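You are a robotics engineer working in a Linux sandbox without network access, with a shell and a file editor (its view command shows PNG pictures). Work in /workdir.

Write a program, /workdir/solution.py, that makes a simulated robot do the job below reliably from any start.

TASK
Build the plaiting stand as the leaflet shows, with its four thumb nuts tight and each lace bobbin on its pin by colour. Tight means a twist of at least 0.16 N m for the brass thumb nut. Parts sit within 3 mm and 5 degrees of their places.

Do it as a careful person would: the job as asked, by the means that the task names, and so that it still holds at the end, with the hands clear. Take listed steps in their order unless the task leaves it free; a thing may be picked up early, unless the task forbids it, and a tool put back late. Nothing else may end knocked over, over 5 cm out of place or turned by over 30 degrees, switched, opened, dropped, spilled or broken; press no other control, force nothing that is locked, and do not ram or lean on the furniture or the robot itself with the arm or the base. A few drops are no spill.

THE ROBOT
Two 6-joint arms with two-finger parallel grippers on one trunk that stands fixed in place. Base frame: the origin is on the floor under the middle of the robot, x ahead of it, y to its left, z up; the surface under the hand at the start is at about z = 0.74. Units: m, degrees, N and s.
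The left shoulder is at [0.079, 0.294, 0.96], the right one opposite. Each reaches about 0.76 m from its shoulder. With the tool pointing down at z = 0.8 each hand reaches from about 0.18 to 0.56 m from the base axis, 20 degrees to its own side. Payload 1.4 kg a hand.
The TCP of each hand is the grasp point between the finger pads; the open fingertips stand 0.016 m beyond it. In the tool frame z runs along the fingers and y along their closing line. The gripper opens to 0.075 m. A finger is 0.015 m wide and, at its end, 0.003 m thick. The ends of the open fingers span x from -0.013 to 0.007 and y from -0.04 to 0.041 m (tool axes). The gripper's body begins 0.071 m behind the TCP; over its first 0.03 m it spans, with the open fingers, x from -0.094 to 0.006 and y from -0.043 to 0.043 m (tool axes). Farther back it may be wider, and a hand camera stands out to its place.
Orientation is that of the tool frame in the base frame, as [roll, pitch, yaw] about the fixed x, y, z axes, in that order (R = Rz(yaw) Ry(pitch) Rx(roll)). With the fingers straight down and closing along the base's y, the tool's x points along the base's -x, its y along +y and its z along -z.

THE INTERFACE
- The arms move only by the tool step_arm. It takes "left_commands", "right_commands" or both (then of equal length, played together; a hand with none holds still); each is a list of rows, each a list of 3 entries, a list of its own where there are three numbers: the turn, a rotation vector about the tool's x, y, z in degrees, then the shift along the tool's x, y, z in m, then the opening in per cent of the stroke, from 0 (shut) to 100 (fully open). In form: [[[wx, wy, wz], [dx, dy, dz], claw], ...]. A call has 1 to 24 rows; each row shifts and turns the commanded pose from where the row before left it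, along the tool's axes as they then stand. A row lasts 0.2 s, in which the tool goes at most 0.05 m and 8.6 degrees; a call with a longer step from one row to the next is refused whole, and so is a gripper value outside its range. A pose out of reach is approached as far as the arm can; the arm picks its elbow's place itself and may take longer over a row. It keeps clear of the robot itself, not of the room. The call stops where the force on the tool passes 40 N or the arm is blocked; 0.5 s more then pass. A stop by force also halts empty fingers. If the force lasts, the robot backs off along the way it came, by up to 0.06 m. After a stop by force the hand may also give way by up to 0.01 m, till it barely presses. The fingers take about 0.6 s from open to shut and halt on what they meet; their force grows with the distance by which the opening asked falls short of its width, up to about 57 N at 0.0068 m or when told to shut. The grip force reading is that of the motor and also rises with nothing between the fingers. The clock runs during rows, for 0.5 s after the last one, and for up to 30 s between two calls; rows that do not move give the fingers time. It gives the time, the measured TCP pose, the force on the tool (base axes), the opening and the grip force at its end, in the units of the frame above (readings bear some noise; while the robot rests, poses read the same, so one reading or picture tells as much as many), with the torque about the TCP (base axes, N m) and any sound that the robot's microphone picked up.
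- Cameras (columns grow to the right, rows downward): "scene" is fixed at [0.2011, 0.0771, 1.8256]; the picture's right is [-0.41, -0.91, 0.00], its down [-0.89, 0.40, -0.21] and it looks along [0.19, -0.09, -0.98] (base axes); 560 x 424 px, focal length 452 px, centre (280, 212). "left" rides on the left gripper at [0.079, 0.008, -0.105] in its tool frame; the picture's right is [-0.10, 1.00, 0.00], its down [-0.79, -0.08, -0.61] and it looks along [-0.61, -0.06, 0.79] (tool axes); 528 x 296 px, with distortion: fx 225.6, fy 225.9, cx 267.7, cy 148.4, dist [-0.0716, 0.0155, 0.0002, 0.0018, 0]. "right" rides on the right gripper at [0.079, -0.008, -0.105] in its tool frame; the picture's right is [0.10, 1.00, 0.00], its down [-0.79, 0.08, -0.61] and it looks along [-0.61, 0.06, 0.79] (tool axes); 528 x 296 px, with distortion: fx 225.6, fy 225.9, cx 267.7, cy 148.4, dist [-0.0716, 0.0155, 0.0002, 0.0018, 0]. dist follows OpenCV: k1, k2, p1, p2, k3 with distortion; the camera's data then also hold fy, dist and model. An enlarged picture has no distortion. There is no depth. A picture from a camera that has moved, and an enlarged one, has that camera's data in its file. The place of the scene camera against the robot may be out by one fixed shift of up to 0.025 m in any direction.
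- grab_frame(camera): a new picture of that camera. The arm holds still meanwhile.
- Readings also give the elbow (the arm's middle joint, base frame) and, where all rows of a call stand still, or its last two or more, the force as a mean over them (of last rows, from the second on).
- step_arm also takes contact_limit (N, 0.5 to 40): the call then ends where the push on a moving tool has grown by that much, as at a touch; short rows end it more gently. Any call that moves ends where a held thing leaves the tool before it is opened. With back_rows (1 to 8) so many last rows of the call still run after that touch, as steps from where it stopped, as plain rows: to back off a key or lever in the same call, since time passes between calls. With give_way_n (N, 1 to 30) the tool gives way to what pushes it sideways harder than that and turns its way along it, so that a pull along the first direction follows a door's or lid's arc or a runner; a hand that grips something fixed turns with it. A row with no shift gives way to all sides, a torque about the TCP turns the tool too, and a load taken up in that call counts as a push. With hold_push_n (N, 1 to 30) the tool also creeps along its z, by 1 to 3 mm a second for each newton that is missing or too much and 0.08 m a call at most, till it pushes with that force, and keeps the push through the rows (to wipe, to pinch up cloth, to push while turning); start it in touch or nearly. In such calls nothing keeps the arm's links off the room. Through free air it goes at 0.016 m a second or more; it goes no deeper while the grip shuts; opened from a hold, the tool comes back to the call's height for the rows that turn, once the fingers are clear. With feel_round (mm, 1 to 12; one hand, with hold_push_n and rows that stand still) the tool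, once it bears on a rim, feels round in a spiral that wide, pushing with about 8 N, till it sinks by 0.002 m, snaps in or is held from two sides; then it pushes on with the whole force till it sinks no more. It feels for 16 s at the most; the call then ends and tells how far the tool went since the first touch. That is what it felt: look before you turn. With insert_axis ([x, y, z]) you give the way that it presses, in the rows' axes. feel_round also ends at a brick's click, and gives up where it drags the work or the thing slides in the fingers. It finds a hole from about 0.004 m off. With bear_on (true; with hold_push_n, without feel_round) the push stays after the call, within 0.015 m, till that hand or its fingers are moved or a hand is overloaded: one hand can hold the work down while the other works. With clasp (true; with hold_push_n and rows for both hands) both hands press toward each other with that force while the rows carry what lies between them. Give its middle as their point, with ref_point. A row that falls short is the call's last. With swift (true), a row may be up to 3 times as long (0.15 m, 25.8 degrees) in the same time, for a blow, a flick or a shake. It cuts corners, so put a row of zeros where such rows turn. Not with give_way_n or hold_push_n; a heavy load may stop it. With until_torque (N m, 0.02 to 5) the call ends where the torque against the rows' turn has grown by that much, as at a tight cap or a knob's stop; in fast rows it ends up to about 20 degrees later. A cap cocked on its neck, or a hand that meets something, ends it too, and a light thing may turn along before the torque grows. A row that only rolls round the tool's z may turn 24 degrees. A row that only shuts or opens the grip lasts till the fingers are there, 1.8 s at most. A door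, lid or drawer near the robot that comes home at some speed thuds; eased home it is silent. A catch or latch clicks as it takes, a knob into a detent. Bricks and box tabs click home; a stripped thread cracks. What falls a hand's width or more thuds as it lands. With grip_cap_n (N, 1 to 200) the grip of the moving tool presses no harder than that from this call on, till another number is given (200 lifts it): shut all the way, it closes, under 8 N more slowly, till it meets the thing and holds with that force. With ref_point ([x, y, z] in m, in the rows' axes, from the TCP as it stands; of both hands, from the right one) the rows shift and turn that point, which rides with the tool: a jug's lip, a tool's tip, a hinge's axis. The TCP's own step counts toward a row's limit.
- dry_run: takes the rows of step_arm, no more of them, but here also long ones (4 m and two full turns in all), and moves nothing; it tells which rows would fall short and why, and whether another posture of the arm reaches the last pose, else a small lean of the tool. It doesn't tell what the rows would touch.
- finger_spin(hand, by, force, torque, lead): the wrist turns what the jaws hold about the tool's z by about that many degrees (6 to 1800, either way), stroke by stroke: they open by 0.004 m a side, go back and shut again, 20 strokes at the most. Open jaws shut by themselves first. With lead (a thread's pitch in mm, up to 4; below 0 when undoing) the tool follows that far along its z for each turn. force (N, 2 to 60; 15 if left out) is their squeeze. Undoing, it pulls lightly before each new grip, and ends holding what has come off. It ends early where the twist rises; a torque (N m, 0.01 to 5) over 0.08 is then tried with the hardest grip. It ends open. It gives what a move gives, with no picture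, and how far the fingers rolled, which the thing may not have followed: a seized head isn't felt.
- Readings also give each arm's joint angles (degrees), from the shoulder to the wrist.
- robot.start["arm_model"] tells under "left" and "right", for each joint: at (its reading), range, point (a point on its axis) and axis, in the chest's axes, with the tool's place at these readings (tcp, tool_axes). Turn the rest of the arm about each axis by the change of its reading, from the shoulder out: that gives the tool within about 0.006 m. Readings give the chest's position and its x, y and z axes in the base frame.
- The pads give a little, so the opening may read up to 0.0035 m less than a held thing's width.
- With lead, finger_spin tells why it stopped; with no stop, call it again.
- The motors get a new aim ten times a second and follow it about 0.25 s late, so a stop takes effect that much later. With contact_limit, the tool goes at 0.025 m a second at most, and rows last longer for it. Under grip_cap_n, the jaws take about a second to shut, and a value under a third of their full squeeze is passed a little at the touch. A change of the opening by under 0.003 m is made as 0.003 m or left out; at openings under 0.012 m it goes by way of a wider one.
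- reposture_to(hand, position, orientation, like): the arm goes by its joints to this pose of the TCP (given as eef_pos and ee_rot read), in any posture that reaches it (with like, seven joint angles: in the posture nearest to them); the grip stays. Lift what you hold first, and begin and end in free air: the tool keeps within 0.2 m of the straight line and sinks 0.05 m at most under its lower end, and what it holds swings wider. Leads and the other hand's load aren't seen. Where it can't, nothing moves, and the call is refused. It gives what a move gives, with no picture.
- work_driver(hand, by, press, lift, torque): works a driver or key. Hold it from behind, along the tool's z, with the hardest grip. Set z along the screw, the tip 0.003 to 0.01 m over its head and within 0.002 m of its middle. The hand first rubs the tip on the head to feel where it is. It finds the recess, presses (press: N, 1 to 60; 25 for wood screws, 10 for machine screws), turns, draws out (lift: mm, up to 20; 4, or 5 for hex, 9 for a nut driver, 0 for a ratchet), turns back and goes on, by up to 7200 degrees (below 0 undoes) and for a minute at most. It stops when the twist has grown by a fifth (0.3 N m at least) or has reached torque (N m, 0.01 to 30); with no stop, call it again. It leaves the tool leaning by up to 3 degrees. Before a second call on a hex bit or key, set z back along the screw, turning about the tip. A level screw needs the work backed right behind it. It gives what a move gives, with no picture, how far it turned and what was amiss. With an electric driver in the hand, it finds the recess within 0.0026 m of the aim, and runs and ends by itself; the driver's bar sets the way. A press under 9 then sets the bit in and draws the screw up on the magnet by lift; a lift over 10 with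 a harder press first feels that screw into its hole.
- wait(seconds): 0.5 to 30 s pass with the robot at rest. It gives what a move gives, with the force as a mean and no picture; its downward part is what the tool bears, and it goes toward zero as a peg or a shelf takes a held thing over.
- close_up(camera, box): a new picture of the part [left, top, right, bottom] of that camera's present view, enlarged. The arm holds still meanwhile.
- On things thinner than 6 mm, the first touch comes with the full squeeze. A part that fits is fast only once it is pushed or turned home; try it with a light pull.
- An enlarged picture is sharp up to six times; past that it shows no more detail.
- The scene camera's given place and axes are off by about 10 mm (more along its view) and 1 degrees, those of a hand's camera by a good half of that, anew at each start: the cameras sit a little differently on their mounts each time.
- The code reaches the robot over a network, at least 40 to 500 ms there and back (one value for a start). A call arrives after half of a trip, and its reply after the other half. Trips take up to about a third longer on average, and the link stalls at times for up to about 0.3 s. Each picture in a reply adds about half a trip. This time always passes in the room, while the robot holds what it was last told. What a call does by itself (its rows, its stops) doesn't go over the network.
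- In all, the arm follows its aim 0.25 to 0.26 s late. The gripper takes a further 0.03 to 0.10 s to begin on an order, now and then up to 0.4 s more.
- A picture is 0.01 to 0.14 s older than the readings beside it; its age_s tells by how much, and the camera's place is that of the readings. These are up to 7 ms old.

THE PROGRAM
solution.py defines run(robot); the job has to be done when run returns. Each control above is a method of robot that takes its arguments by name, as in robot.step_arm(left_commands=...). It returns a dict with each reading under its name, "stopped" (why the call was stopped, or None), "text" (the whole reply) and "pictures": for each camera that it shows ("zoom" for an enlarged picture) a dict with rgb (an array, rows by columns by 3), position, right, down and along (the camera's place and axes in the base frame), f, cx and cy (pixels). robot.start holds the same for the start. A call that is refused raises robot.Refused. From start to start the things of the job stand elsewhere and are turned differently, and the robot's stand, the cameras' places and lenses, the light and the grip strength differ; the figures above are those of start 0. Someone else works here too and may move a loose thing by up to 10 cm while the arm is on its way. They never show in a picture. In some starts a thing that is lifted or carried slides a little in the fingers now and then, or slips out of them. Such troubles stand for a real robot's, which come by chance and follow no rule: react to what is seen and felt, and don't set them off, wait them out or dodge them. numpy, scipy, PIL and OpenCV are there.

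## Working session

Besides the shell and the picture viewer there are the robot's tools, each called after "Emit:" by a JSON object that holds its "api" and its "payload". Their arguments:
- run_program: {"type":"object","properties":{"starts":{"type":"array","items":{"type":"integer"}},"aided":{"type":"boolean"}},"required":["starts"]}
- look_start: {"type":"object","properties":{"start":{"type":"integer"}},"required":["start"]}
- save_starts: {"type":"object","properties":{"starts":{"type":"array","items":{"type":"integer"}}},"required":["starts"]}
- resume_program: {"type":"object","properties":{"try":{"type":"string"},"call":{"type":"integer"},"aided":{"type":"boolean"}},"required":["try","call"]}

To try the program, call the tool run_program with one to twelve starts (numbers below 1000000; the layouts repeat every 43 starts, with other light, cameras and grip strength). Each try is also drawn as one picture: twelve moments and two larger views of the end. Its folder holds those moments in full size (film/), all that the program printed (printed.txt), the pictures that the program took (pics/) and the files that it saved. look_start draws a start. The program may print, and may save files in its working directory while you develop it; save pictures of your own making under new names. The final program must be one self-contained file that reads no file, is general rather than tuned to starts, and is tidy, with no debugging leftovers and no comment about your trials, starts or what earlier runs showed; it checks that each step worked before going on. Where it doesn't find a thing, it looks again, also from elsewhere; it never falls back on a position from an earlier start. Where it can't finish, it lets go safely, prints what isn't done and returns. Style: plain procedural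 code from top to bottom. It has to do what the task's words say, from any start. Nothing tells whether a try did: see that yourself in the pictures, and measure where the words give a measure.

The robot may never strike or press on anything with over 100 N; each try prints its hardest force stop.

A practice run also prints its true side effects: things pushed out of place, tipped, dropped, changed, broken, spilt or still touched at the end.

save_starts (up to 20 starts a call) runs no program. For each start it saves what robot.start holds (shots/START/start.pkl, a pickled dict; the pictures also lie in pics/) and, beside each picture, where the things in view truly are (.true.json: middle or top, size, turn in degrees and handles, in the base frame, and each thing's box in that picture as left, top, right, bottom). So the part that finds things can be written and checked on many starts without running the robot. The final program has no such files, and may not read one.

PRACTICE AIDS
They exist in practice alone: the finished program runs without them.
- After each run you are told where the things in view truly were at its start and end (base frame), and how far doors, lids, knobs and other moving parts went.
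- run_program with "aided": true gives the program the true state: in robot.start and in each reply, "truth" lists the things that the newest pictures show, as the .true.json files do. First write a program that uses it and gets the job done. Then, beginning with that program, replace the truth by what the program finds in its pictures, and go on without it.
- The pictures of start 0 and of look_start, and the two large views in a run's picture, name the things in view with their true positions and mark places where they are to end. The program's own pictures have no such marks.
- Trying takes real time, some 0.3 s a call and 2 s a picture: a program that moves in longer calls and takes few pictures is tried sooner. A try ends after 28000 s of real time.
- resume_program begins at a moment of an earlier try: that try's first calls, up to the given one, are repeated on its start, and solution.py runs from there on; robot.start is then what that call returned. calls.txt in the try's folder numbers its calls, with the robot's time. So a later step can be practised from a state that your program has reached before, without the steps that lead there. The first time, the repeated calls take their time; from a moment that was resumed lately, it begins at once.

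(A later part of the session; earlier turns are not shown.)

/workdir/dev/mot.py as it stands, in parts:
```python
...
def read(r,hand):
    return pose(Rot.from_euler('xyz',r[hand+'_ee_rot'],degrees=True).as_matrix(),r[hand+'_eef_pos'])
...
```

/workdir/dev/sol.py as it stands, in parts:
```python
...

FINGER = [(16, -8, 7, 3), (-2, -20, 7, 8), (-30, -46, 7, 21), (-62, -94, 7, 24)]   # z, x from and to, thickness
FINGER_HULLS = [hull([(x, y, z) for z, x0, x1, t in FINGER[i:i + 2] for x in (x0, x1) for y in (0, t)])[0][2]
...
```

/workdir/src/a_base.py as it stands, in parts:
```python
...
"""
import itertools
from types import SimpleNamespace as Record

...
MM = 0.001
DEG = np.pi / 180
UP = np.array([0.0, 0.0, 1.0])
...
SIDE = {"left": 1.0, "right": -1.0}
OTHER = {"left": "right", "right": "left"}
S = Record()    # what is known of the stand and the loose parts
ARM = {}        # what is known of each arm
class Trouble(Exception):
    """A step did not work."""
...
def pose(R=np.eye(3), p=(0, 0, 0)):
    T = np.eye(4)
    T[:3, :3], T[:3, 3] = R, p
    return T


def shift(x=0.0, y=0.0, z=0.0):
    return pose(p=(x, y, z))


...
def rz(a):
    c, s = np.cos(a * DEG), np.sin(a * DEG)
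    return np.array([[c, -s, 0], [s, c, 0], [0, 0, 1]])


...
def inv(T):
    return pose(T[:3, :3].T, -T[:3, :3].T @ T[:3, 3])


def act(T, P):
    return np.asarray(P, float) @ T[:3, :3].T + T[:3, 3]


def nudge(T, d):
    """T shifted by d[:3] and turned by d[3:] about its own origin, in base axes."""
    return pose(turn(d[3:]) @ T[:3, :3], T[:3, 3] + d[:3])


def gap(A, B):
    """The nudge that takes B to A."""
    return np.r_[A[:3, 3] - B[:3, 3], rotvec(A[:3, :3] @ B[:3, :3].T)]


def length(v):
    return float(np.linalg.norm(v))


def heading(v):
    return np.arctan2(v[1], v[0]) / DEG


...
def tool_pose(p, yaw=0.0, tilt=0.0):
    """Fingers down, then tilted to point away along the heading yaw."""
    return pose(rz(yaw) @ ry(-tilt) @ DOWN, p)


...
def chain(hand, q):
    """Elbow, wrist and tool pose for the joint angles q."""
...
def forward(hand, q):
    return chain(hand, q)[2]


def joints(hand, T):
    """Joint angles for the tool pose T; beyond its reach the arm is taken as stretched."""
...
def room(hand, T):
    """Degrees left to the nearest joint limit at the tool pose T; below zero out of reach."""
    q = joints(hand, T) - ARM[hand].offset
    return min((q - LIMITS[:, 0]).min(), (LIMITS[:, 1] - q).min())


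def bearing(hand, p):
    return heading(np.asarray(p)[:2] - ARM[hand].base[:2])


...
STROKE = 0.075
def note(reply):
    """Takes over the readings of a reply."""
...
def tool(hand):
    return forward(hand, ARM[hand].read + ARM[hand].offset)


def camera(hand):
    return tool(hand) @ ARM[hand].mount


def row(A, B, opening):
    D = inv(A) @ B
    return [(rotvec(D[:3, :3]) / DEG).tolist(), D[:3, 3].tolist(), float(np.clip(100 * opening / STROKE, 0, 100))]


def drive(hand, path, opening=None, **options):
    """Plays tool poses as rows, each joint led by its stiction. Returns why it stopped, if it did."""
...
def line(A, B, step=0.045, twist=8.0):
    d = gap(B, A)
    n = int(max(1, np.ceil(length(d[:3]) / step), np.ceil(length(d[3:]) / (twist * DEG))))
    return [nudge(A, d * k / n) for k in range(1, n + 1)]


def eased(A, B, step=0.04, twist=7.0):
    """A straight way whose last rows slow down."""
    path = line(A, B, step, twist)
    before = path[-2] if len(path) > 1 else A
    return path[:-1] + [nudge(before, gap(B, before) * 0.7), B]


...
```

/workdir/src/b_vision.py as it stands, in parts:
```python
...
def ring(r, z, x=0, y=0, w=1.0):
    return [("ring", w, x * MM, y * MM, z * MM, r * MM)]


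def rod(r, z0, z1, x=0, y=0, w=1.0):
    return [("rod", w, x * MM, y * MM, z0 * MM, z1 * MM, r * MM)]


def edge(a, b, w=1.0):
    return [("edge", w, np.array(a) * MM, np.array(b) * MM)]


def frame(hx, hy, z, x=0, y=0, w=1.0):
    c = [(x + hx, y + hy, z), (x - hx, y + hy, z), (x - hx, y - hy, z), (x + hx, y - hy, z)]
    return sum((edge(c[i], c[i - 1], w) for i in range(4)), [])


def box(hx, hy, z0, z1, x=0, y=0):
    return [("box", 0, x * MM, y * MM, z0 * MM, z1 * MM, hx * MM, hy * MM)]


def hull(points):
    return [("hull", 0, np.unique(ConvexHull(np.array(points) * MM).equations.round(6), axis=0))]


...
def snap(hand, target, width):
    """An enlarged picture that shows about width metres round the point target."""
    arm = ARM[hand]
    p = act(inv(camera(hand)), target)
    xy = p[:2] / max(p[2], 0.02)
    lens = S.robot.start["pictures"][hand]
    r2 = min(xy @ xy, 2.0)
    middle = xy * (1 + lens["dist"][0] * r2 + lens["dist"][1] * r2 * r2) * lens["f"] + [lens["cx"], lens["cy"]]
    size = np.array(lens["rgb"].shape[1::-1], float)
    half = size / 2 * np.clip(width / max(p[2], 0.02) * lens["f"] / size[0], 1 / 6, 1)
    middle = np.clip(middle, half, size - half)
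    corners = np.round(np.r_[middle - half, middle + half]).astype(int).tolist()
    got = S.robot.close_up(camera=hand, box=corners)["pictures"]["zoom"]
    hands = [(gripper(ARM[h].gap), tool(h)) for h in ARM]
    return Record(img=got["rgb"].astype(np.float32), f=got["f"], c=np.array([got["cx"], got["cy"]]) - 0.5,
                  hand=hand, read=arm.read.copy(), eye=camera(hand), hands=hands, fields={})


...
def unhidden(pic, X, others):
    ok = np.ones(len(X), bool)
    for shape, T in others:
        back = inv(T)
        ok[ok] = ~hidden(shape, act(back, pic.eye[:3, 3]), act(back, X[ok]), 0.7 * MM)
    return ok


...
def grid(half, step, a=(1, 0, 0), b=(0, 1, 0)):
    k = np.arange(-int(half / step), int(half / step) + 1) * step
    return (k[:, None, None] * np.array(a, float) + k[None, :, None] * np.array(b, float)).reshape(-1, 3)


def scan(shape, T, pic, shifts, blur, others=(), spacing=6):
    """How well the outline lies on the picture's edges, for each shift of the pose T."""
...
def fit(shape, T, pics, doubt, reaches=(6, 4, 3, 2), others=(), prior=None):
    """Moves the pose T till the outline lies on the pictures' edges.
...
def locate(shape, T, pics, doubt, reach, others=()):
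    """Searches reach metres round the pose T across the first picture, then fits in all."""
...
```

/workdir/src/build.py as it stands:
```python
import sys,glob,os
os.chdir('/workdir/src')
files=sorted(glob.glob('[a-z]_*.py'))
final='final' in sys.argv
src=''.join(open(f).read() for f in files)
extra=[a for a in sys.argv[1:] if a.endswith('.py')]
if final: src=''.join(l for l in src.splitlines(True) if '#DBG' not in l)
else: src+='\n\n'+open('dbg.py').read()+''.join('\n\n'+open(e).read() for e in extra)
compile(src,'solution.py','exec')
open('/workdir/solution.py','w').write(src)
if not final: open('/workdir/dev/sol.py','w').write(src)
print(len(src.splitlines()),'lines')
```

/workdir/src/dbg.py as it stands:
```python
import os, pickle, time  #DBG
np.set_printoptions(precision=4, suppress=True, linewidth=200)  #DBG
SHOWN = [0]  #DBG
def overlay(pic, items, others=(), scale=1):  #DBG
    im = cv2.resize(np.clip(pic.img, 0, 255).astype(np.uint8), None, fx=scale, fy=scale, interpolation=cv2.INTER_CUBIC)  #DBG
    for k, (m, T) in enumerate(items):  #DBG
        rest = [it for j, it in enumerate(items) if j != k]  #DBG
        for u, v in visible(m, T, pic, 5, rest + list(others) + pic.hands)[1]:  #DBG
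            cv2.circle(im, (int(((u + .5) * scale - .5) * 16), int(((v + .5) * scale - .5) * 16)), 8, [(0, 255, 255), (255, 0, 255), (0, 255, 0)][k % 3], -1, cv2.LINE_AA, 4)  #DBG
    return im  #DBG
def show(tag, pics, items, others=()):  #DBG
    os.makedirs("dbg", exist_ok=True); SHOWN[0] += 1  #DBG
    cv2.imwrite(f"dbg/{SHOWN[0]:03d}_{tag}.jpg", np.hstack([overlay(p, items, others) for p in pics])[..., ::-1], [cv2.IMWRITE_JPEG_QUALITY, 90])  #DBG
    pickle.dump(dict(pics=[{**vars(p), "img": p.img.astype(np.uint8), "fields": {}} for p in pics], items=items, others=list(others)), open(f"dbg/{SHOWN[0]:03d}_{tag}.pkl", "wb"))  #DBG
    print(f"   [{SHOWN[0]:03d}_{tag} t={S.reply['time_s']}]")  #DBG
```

```bash
cd /workdir/src; cat > c_shapes.py <<'E'


# ---------------------------------------------------------------- the gripper

FINGER = [(16, -6, 2.6), (-12, -32, 7.6), (-35, -60, 17.3), (-56, -94, 26), (-70, -94, 26)]   # z, far x, thickness


def gripper_blocks(opening):
    """Fingers and body, each as 2 x 2 x 2 corners in the tool frame, in mm."""
    blocks = [[[[(x, side * (opening / MM / 2 + y), z) for x in (7, far)] for y in (0, thick)]
               for z, far, thick in FINGER[i:i + 2]] for i in range(len(FINGER) - 1) for side in (1, -1)]
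    return np.array(blocks + [[[[(x, y, z) for x in (7, -94)] for y in (-45, 45)] for z in (-66, -101)]])


@functools.lru_cache(None)
def gripper(opening):
    return sum((hull(block.reshape(8, 3)) for block in gripper_blocks(opening)), rod(32, -200, -101, -44))


@functools.lru_cache(None)
def gripper_balls(opening):
    """Balls (x, y, z, radius) that cover the hand and its camera."""
    balls = [(-44, 0, z, 34) for z in (-110, -135, -160, -185)] + [(x, 0, -118, 9) for x in (5, 20, 35, 50, 65)]
    balls += [(86, y, -114, 19) for y in (-8, 8)]
    for block in gripper_blocks(opening):
        step = 4 if block[0, 0, 0, 2] > 0 else 10
        counts = [int(np.abs(np.diff(block, axis=k)).max() / step) + 2 for k in range(3)]
        a, b, c = (np.linspace([1, 0], [0, 1], n) for n in counts)
        lattice = np.einsum("ai,bj,ck,ijkd->abcd", a, b, c, block)
        skin = np.ones(counts, bool)
        skin[1:-1, 1:-1, 1:-1] = False
        balls += [(*p, 0) for p in lattice[skin]]
    return np.array(balls) * MM


def fingertips(opening):
    shape = []
    for side in (1, -1):
        corners = [(7, 12.0, -22), (7, 7.6, -11.6), (7, 2.6, 16), (7, 0.43, 16), (-6.2, 0.43, 16), (-20.1, 0.43, 0)]
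        corners = [(x, side * (opening / MM / 2 + y), z) for x, y, z in corners]
        for a, b in zip(corners, corners[1:]):
            shape += edge(a, b, 1.0 if a[2] != b[2] else 4.0)
    return shape


# ---------------------------------------------------------------- the parts

TABLE_Z, BOARD_Z, FOOT_Z = 0.740, 0.754, 0.7847
CORNERS = [(34, 34), (-34, 34), (-34, -34), (34, -34)]
PINS = [(72 * np.cos(a * DEG), 72 * np.sin(a * DEG)) for a in np.arange(22.5, 360, 45)]
PIN_COLOURS = ["teal", "orange", "orange", "red", "red", "black", "black", "teal"]   # the label is at -x


def pin(r, tip, z0, z1, x=0, y=0, w=1.0):
    return rod(r, z0, z1 - 1.5, x, y, w=0.3 * w) + rod(tip, z0, z1, x, y, w=0) + ring(tip, z1, x, y, w=2 * w)


def leg(z=0.0, x=0, y=0):
    """A leg whose lower shoulder is at the height z."""
    shape = (box(9, 9, z, z + 100, x, y) + frame(8.9, 8.9, z + 100, x, y) + frame(9, 9, z, x, y)
             + pin(2.95, 2.05, z + 100, z + 124, x, y) + box(6, 6, z - 13, z, x, y))
    for a, b in itertools.product((8.9, -8.9), repeat=2):
        shape += edge((x + a, y + b, z), (x + a, y + b, z + 100), w=0.4)
    return shape


def bobbin():
    shape = rod(12.3, -14.1, 14.1, w=0.6)
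    for end in (1, -1):
        shape += rod(12.9, *sorted((14.1 * end, 17 * end)), w=0) + ring(12.9, 16.7 * end, w=0.6)
        shape += ring(12.9, 14.1 * end, w=0.3) + ring(10.3, 17 * end) + ring(4.5, 17 * end) + ring(3.3, 16.9 * end)
    return shape


def washer(r, bevel, hole, half):
    return (rod(r, bevel - half, half - bevel, w=0.6) + rod(r - bevel, -half, half, w=0) + ring(r, bevel - half, w=0.3)
            + ring(r - bevel, half) + ring(hole, half, w=1.5))


BARE_FOOT = (frame(74.9, 74.9, 0, w=0.5) + box(75, 75, -30, 0) + pin(4, 2.84, 0, 30.2)
             + sum((frame(6.32, 6.32, 0, x, y) for x, y in CORNERS), []))
FOOT = BARE_FOOT + frame(8.1, 34.7, 0, -62.5)
LEGS = sum((leg(0, x, y) for x, y in CORNERS), [])
RACK_YS = (78, 26, -26, -78)
RACK = frame(16, 102.5, 14) + frame(16, 102.5, 0, w=0.4) + box(16, 102.5, 0, 14)
FULL_RACK = sum((leg(14, 0, y) for y in RACK_YS), RACK)
BOARD = box(168, 355, -14, 0, -137, 225)
SLAB = box(130, 460, 850, 895, 45)
WEIGHT = washer(19, 0.55, 4.82, 6)
NUT = washer(10, 0.5, 3.6, 6)
BOBBIN = bobbin()
TOP = (ring(83.1, 7, w=0.3) + ring(85.1, 5, w=0.3) + rod(85.1, -5, 5, w=0) + rod(83.1, -7, 7, w=0) + ring(26.15, 7)
       + sum((ring(3.6, 7, x, y, w=2) for x, y in CORNERS), []) + sum((pin(3, 2, 7, 25, x, y) for x, y in PINS), []))
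GUIDE = (ring(28, 10.5, w=0.5) + ring(29, 9.5, w=0.7) + ring(12, 10.3) + rod(29, 2.5, 9.5) + rod(28, 2.5, 10.5, w=0)
         + ring(29, 2.5, w=0.4) + rod(25.5, -10.5, 2.5, w=0.6) + ring(25.5, -10.5, w=0.3))


def kind(name, count, shape, radius, half, width, grip, aside=0, square=False):
    """Sizes in mm. width is what the jaws hold, grip the height of the fingertips over the middle."""
    return Record(name=name, count=count, shape=shape, radius=radius * MM, half=half * MM, width=width * MM,
                  grip=grip * MM, aside=aside * MM, square=square)


KINDS = {k.name: k for k in (
    kind("top", 1, TOP, 85, 7, 60.5, -4, aside=54.8),
    kind("leg", 4, leg(-55.5), 9, 68.5, 18, 15, square=True),
    kind("guide", 1, GUIDE, 29, 10.5, 58, 1.5),
    kind("weight", 2, WEIGHT, 19, 6, 38, -4.3),
    kind("bobbin", 8, BOBBIN, 12.9, 17, 25.5, -5),
    kind("nut", 4, NUT, 10, 6, 20, -4.3))}
E
cat > d_world.py <<'E'


# ---------------------------------------------------------------- keeping clear of things

def things(*without):
    """Shapes and poses of all that stands about, without the given parts and what the hands hold."""
    gone = without + tuple(arm.part for arm in ARM.values())
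    fixed = [(SLAB, np.eye(4)), (box(900, 900, 0, TABLE_Z / MM), np.eye(4))] + S.unexplored
    fixed += [(FOOT, S.foot)] * (S.foot is not None) + [(RACK + BOARD, S.rack)] * (S.rack is not None)
    return fixed + [(p.kind.shape, p.T) for p in S.parts if not any(p is g for g in gone)]


def solids(items):
    """Rods and boxes as arrays: axes, middles, half sizes and the radii round them."""
    R, middle, half, radius = [], [], [], []
    for shape, T in items:
        for form, _, *a in shape:
            if form in ("rod", "box"):
                R.append(T[:3, :3])
                middle.append(act(T, (a[0], a[1], (a[2] + a[3]) / 2)))
                half.append((a[4:] if form == "box" else [0, 0]) + [(a[3] - a[2]) / 2])
                radius.append(a[4] if form == "rod" else 0)
    return [np.array(v, np.float32) for v in (R, middle, half, radius)]


def distances(world, P):
    R, middle, half, radius = world
    q = np.abs((P.astype(np.float32) - middle[:, None]) @ R) - half[:, None]
    side = np.hypot(np.maximum(q[..., 0], 0), np.maximum(q[..., 1], 0)) + np.minimum(q[..., :2].max(2), 0) - radius[:, None]
    return np.hypot(np.maximum(side, 0), np.maximum(q[..., 2], 0)) + np.minimum(np.maximum(side, q[..., 2]), 0)


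def clearance(world, balls):
    """The least room between the balls and the solids, as far as it is under 3 cm."""
    middle = balls[:, :3].mean(0)
    size = (np.linalg.norm(balls[:, :3] - middle, axis=1) + balls[:, 3]).max()
    near = distances(world, middle[None])[:, 0] < size + 0.03
    if not near.any():
        return 0.03
    return min(0.03, float((distances([v[near] for v in world], balls[:, :3]) - balls[:, 3]).min()))


def part_balls(k, T):
    rim = np.array([(np.cos(a), np.sin(a), 0) for a in np.arange(0, 360, 360 / (12 + k.radius // 0.004)) * DEG])
    P = [rim * k.radius * r + [0, 0, z] for r in (1, 0.6) for z in np.linspace(-k.half, k.half, int(k.half / 0.008) + 2)]
    return np.pad(act(T, np.vstack(P)), ((0, 0), (0, 1)))


def room_around(hand, T, world, opening, load=np.zeros((0, 4))):
    """The clearance of the hand at the pose T, of the balls it carries, and of its forearm."""
    balls = np.vstack([gripper_balls(round(opening, 3)), load])
    balls[:, :3] = act(T, balls[:, :3])
    elbow, wrist, _ = chain(hand, joints(hand, T))
    forearm = np.pad(np.linspace(wrist, elbow, 6), ((0, 0), (0, 1)), constant_values=0.045)
    return min(clearance(world, balls), clearance(world, forearm))


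def within_reach(hand, T):
    """T, drawn toward the shoulder as far as the arm needs."""
    inward = -rz(bearing(hand, T[:3, 3]))[:, 0]
    drawn = (shift(*inward * d) @ T for d in np.arange(0, 0.3, 0.005))
    return next((X for X in drawn if room(hand, X) > 2), None)


def swing(hand, A, B, step):
    """The way from A to B on which all joints turn evenly."""
    a, b = joints(hand, A), joints(hand, B)
    n = int(max(length(A[:3, 3] - B[:3, 3]) / step, np.abs(b - a).max() * 0.005 / step)) + 1
    return [forward(hand, a + (b - a) * k / n) for k in range(1, n + 1)]


def route(hand, start, goal, opening):
    """The lowest way up, across and down that stays clear of all things, as its three stretches."""
    arm, world = ARM[hand], solids(things())
    load = part_balls(arm.part.kind, arm.hold) if arm.part else np.zeros((0, 4))
    free = lambda T: room_around(hand, T, world, opening, load)
    ends = [min(free(T), 0.016) - 1.5 * MM for T in (start, goal)]
    best = -0.008, None
    for z in np.arange(min(start[2, 3], goal[2, 3]), max(start[2, 3], goal[2, 3], 0.95) + 0.15, 0.015):
        A, B = (T if z <= T[2, 3] else within_reach(hand, shift(z=z - T[2, 3]) @ T) for T in (start, goal))
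        if A is None or B is None:
            break
        spare = np.inf
        for path, need in ((swing(hand, A, B, 0.015), 0.016), (line(start, A, 0.01), ends[0]), (line(B, goal, 0.01), ends[1])):
            for T in path:
                if spare > best[0]:
                    spare = min(spare, free(T) - need)
        if spare > best[0]:
            best = spare, (A, B)
        if spare >= 0:
            break
    return best[1]


def travel(hand, goal, opening=None):
    """Takes the hand to the pose goal on a clear way."""
    arm, start = ARM[hand], tool(hand)
    opening = arm.opening if opening is None else opening
    via = route(hand, start, goal, arm.gap if arm.part else max(opening, arm.gap))
    if via is None:
        raise Trouble(f"no clear way for the {hand} hand")
    A, B = via
    step = 0.025 if arm.part else 0.04
    path = (eased(start, A, step) if A is not start else []) + swing(hand, A, B, step)
    path += [B] + eased(B, goal, step) if B is not goal else [goal]
    if drive(hand, path, opening) or length(gap(tool(hand), goal)[:3]) > 0.015:
        raise Trouble(f"the {hand} hand did not get through")


def take_turn(hand):
    """Parks the other hand, so that this one has the table to itself."""
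    other = OTHER[hand]
    rest = tool_pose([0.26, 0.5 * SIDE[other], 0.98], 30 * SIDE[other], 10)
    if length(gap(tool(other), rest)[:3]) > 0.02:
        travel(other, rest, STROKE)


# ---------------------------------------------------------------- looking at a place

def view_pose(hand, target, yaw, tilt, distance, rise=16.0):
    """A tool pose whose camera sees target from distance, rise degrees clear of the fingertips."""
    T = tool_pose(np.zeros(3), yaw, tilt)
    eye = T @ ARM[hand].mount
    ray = eye[:3, :3] @ [0, -np.sin(rise * DEG), np.cos(rise * DEG)]
    return shift(*(target - distance * ray - eye[:3, 3])) @ T


def go_and_see(target, distance, hands=tuple(SIDE), aside=0, slant=0, without=()):
    """Brings a camera to see target, as nearly as can be from the side and at the slant asked for."""
    world, cover, options = solids(things()), things(*without), []
    for hand, turned, tilt, farther in itertools.product(hands, range(-90, 91, 15), range(-10, 51, 10), (0, 0.03, 0.06, 0.1)):
        T = view_pose(hand, target, bearing(hand, target) + turned, tilt, distance + farther)
        if room(hand, T) > 4:
            cost = abs(turned - aside) / 4 + abs(tilt - slant) + 300 * farther + 50 * length(target - ARM[hand].base)
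            options.append((cost, hand, T))
    for _, hand, T in sorted(options, key=lambda o: o[0]):
        eye = Record(eye=T @ ARM[hand].mount)
        if unhidden(eye, target + grid(0.01, 0.01) + 3 * MM * UP, [c for c in cover if c not in S.unexplored]).mean() > 0.7:
            if room_around(hand, T, world, STROKE) > 0.02:
                take_turn(hand)
                travel(hand, T, STROKE)
                return hand
    raise Trouble("a place cannot be seen")
E
cat > e_calib.py <<'E'


# ---------------------------------------------------------------- calibrating the arms on the foot

def begin(robot):
    S.robot, S.parts, S.foot, S.rack = robot, [], None, None
    S.unexplored = [(box(600, 900, 0, 895, 700), np.eye(4))]
    for hand in SIDE:
        base = np.array(robot.start["arm_model"][hand]["point"][0]) * [1, 1, 0] + robot.start["chest position"]
        ARM[hand] = Record(base=base, offset=np.zeros(6), opening=STROKE, part=None, views=[], tips=[],
                           lens=robot.start["pictures"][hand])
    note(robot.start)
    for hand, arm in ARM.items():
        u, _, v = np.linalg.svd(np.column_stack([arm.lens["right"], arm.lens["down"], arm.lens["along"]]))
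        arm.mount = arm.given_mount = inv(tool(hand)) @ pose(u @ v, arm.lens["position"])
        arm.aim = arm.read.copy()


def adjust():
    """Joint offsets, camera mounts and the foot's place that best explain all views of foot and fingers."""
    spread = np.r_[np.tile([1, 1.5, 2.5, 2.5, 2, 3, 4 * MM, 4 * MM, 4 * MM, 0.5 * DEG, 0.5 * DEG, 0.5 * DEG], 2),
                   0.1, 0.1, 1.0]

    def unpack(x):
        x = x * spread
        for hand, own in zip(SIDE, (x[:12], x[12:24])):
            ARM[hand].offset = own[:6]
            ARM[hand].mount = ARM[hand].given_mount @ nudge(np.eye(4), own[6:])
        return nudge(S.foot, np.r_[x[24:26], 0, 0, 0, x[26]])

    def misses(x):
        foot = unpack(x)
        seen = [gap(forward(hand, read + arm.offset) @ arm.mount @ X, foot) / np.repeat([MM, 0.2 * DEG], 3)
                for hand, arm in ARM.items() for read, X in arm.views]
        seen += [(act(arm.mount, tip) - TIP) / (0.5 * MM) for arm in ARM.values() for tip in arm.tips]
        return np.concatenate([x] + [m / np.sqrt(np.sqrt(1 + m @ m / 12)) for m in seen])

    S.foot = unpack(least_squares(misses, np.zeros(27), max_nfev=15).x)


def view_fingers(hand):
    """Finds the fingertips in their camera's picture, for the calibration."""
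    arm, T = ARM[hand], tool(hand)
    pic = snap(hand, T[:3, 3], 0.13)
    pic.img, pic.hands = 255 * (pic.img / 255) ** 0.6, []
    far = T[:3, 3] - pic.eye[:3, 3]
    seen, share = max((locate(fingertips(arm.gap), shift(*far * k) @ T, [pic], [6, 6, 6, 0.4, 0.4, 0.4], 0.015)
                       for k in (-0.06, -0.03, 0, 0.03, 0.06)), key=lambda g: g[1])
    print("fingers", hand, round(share, 2), np.round(act(inv(T) @ seen, TIP) / MM - TIP / MM, 1))  #DBG
    show("fingers", [pic], [(fingertips(arm.gap), seen)])  #DBG
    if share > 0.7:
        arm.tips.append(act(inv(pic.eye) @ seen, TIP))


def search_foot(pic):
    """The foot's pose in a wide picture, if it is there."""
    found = []
    centre = pic.eye[:3, 3] + pic.eye[:3, :3] @ [0, -0.2, 1] * 0.3
    for x, y, yaw, z in itertools.product((-0.07, 0.07), (-0.14, 0, 0.14), range(0, 90, 6), (-0.015, 0.015)):
        T, shifts = pose(rz(yaw), (centre[0] + x, centre[1] + y, FOOT_Z + z)), grid(0.07, 0.005)
        scores = scan(BARE_FOOT, T, pic, shifts, 3.0, spacing=7)
        found.append((scores.max(), shift(*shifts[scores.argmax()]) @ T))
    best = None, 0.0
    for _, T in sorted(found, key=lambda f: -f[0])[:8]:
        T, _ = fit(BARE_FOOT, T, [pic], [20, 20, 20, 4, 4, 6], (10, 8, 6, 4, 3))
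        for quarter in range(4):
            got = fit(FOOT, T @ pose(rz(90 * quarter)), [pic], [20, 20, 20, 4, 4, 6], (4, 3, 2))
            best = max(best, got, key=lambda g: g[1])
    print("search_foot", best[1])  #DBG
    return best[0] if best[1] > 0.7 else None


def add_view(hand, pic, seen):
    ARM[hand].views.append((pic.read, inv(pic.eye) @ seen))
    adjust()


def find_foot():
    for x, y in ((0.47, 0.07), (0.42, 0.15), (0.45, -0.05), (0.55, 0.1), (0.35, 0.05), (0.5, 0.25), (0.45, -0.2)):
        target = np.array([x, y, FOOT_Z])
        hand = go_and_see(target, 0.32, slant=10)
        pic = snap(hand, target, 0.5)
        seen = search_foot(pic)
        if seen is not None:
            S.foot = pose(rz(heading(seen[:3, 0])), [*seen[:2, 3], FOOT_Z])
            return add_view(hand, pic, seen)
    raise Trouble("the stand's foot is not to be found")


def view_foot(hand):
    """Fits the foot in a new picture and, if it is clear, adds that view to the calibration."""
    reach = 0.02 if ARM[hand].views else 0.05
    pic = snap(hand, S.foot[:3, 3], 0.26 + 2 * reach)
    best = S.foot, 0.0
    for yaw, far in itertools.product((0, -5, 5), (0, -0.05, 0.05)):
        start = nudge(S.foot, np.r_[(S.foot[:3, 3] - pic.eye[:3, 3]) * far, 0, 0, yaw * DEG])
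        best = max(best, locate(FOOT, start, [pic], [20, 20, 20, 5, 5, 5], reach), key=lambda g: g[1])
        if best[1] > 0.85:
            break
    print("view_foot", hand, round(best[1], 2), np.round(gap(best[0], S.foot) / np.repeat([MM, DEG], 3), 1))  #DBG
    show("foot", [pic], [(FOOT, best[0])])  #DBG
    if best[1] > 0.72:
        add_view(hand, pic, best[0])


def calibrate():
    find_foot()
    for hand in SIDE:
        for aside, slant, distance in ((0, 15, 0.3), (50, 5, 0.25), (45, 35, 0.32), (0, 35, 0.26), (-45, 35, 0.32),
                                       (-50, 5, 0.25), (0, 0, 0.22)):
            go_and_see(S.foot[:3, 3], distance, [hand], aside, slant)
            view_foot(hand)
            if len(ARM[hand].tips) < 3:
                view_fingers(hand)
        if len(ARM[hand].views) < 3:
            raise Trouble(f"the {hand} camera does not see the foot well")
    adjust()
    print("foot", S.foot[:3, 3], heading(S.foot[:3, 0]))  #DBG
    for hand in SIDE: print(hand, ARM[hand].offset.round(2), (gap(ARM[hand].mount, ARM[hand].given_mount) / np.repeat([MM, DEG], 3)).round(2), [((act(ARM[hand].mount, t) - TIP) / MM).round(1) for t in ARM[hand].tips])  #DBG
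E
rm d_calib.py
python3 - <<'E'
import re
s=open('a_base.py').read()
s=s.replace("import itertools\n","import functools\nimport itertools\n")
open('a_base.py','w').write(s)
s=open('b_vision.py').read()
s=s.replace('''    lens = S.robot.start["pictures"][hand]\n''','''    lens = arm.lens\n''').replace("gripper(ARM[h].gap)","gripper(round(ARM[h].gap, 3))")
open('b_vision.py','w').write(s)
s=open('c_shapes.py').read()
s=s.replace("FINGER = [","TIP = np.array([7, 0, 16]) * MM    # midway between the fingertips' corners\nFINGER = [",1)
open('c_shapes.py','w').write(s)
s=open('d_world.py').read()
s=s.replace('''    fixed = [(SLAB, np.eye(4)), (box(900, 900, 0, TABLE_Z / MM), np.eye(4))] + S.unexplored\n''','''    fixed = [(SLAB + box(900, 900, 0, TABLE_Z / MM), np.eye(4))]\n''')
s=s.replace('''def solids(items):
    """Rods and boxes as arrays: axes, middles, half sizes and the radii round them."""
    R, middle, half, radius = [], [], [], []
    for shape, T in items:''','''def solids(*without):
    """The things' rods and boxes as arrays: axes, middles, half sizes and the radii round them."""
    R, middle, half, radius = [], [], [], []
    for shape, T in things(*without) + S.unexplored:''').replace("solids(things())","solids()").replace("[c for c in cover if c not in S.unexplored]","cover")
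open('d_world.py','w').write(s)
E
cat >> dbg.py <<'E'
class Counted:  #DBG
    def __init__(self, robot, n=0): self.robot, self.n, self.start, self.Refused = robot, n, robot.start, robot.Refused  #DBG
    def __getattr__(self, name):  #DBG
        def call(**k):  #DBG
            self.n += 1; return getattr(self.robot, name)(**k)  #DBG
        return call  #DBG
def checkpoint(name):  #DBG
    os.makedirs("ck", exist_ok=True); note(S.robot.wait(seconds=0.5))  #DBG
    keep = {k: v for k, v in vars(S).items() if k not in ("robot", "pics")}  #DBG
    pickle.dump((keep, ARM), open(f"ck/{S.robot.n}_{name}.pkl", "wb")); print(f"== checkpoint {name}: call {S.robot.n} t={S.reply['time_s']}")  #DBG
def restore(robot):  #DBG
    if "arm_model" in robot.start and robot.start["time_s"] == 0: return False  #DBG
    import glob  #DBG
    for f in sorted(glob.glob("/workdir/runs/*/ck/*.pkl"), key=os.path.getmtime, reverse=True):  #DBG
        keep, arms = pickle.load(open(f, "rb"))  #DBG
        if abs(keep["reply"]["time_s"] - robot.start["time_s"]) < 0.35 and np.allclose([keep["reply"][h + "_eef_pos"] for h in SIDE], [robot.start[h + "_eef_pos"] for h in SIDE], atol=4e-4):  #DBG
            vars(S).update(keep); ARM.update(arms); S.robot = Counted(robot, int(os.path.basename(f).split("_")[0])); S.pics = []  #DBG
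            for p in S.parts: p.kind = KINDS[p.kind.name]  #DBG
            note(robot.start); print("restored", f); return True  #DBG
    raise RuntimeError("no checkpoint for this moment")  #DBG
E
cat > exp/survey.py <<'E'
def run(robot):
    begin(Counted(robot))
    calibrate()
    pics=[]
    for y,x in ((-0.38,0.02),(-0.38,-0.15),(-0.19,-0.15),(-0.19,0.02),(0,-0.15),(0.19,-0.15),(0.19,0.03),(0.38,0.02),(0.38,-0.15)):
        target=np.array([S.foot[0,3]+x,S.foot[1,3]+y,BOARD_Z])
        hand=go_and_see(target,0.3)
        pics.append(snap(hand,target,0.42))
    show('survey',pics,[])
    hand=go_and_see(np.array([S.foot[0,3]+0.22,S.foot[1,3]-0.1,0.8]),0.35,slant=30)
    show('leaflet',[snap(hand,np.array([S.foot[0,3]+0.22,S.foot[1,3]-0.1,0.8]),0.35)],[])
    checkpoint('survey')
    if 'slab' in os.environ or True:
        for yaw,tilt in ((0,0),(90,0),(-90,0),(60,0)):
            out=[]
            for x in np.arange(0.16,0.32,0.02):
                T=tool_pose([x,-0.12,0.775],yaw,tilt)
                if room('right',T)<0: out.append('-'); continue
                A=forward('right',ARM['right'].read); B=tool_pose([0.35,-0.12,0.95],yaw,tilt); C=tool_pose([0.35,-0.12,0.775],yaw,tilt)
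                r=robot.dry_run(right_commands=[row(A,B,.04),row(B,C,.04),row(C,T,.04)])
                out.append(f"{x:.2f}:{'short' in r['text']}:{room_around('right',T,solids_slab(),.04)/MM:.0f}")
                if 'short' in r['text']: last=r['text']
            print(yaw,out)
        print(last,list(r))
def solids_slab():
    u,S.unexplored=S.unexplored,[]; w=solids(); S.unexplored=u; return [v[:1] for v in w]
E
python3 build.py exp/survey.py; cd ../dev; cat > t1.py <<'E'
from sol import *
st=pickle.load(open('/workdir/shots/17/start.pkl','rb'))
begin(Record(start=st)); S.foot=shift(.445,.065,FOOT_Z)
print(len(gripper_balls(.04)))
w=solids(); t=time.time()
for i in range(100): room_around('left',tool('left'),w,.04)
print(time.time()-t,room_around('left',tool('left'),w,.04))
print(route('left',tool('left'),tool_pose([0.26,0.5,0.98],30,10),.075), room('left',tool_pose([0.26,0.5,0.98],30,10)))
E
python3 t1.py
```

```text
924 lines
1645
0.07009649276733398 0.03
(array([[-1.    , -0.    ,  0.0087,  0.305 ],
       [ 0.    ,  1.    ,  0.0052,  0.1383],
       [-0.0087,  0.0052, -0.9999,  0.9837],
       [ 0.    ,  0.    ,  0.    ,  1.    ]]), array([[-0.8529, -0.5   ,  0.1504,  0.26  ],
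       [-0.4924,  0.866 ,  0.0868,  0.5   ],
       [-0.1736,  0.    , -0.9848,  0.98  ],
       [ 0.    ,  0.    ,  0.    ,  1.    ]])) 21.290829546011906
```

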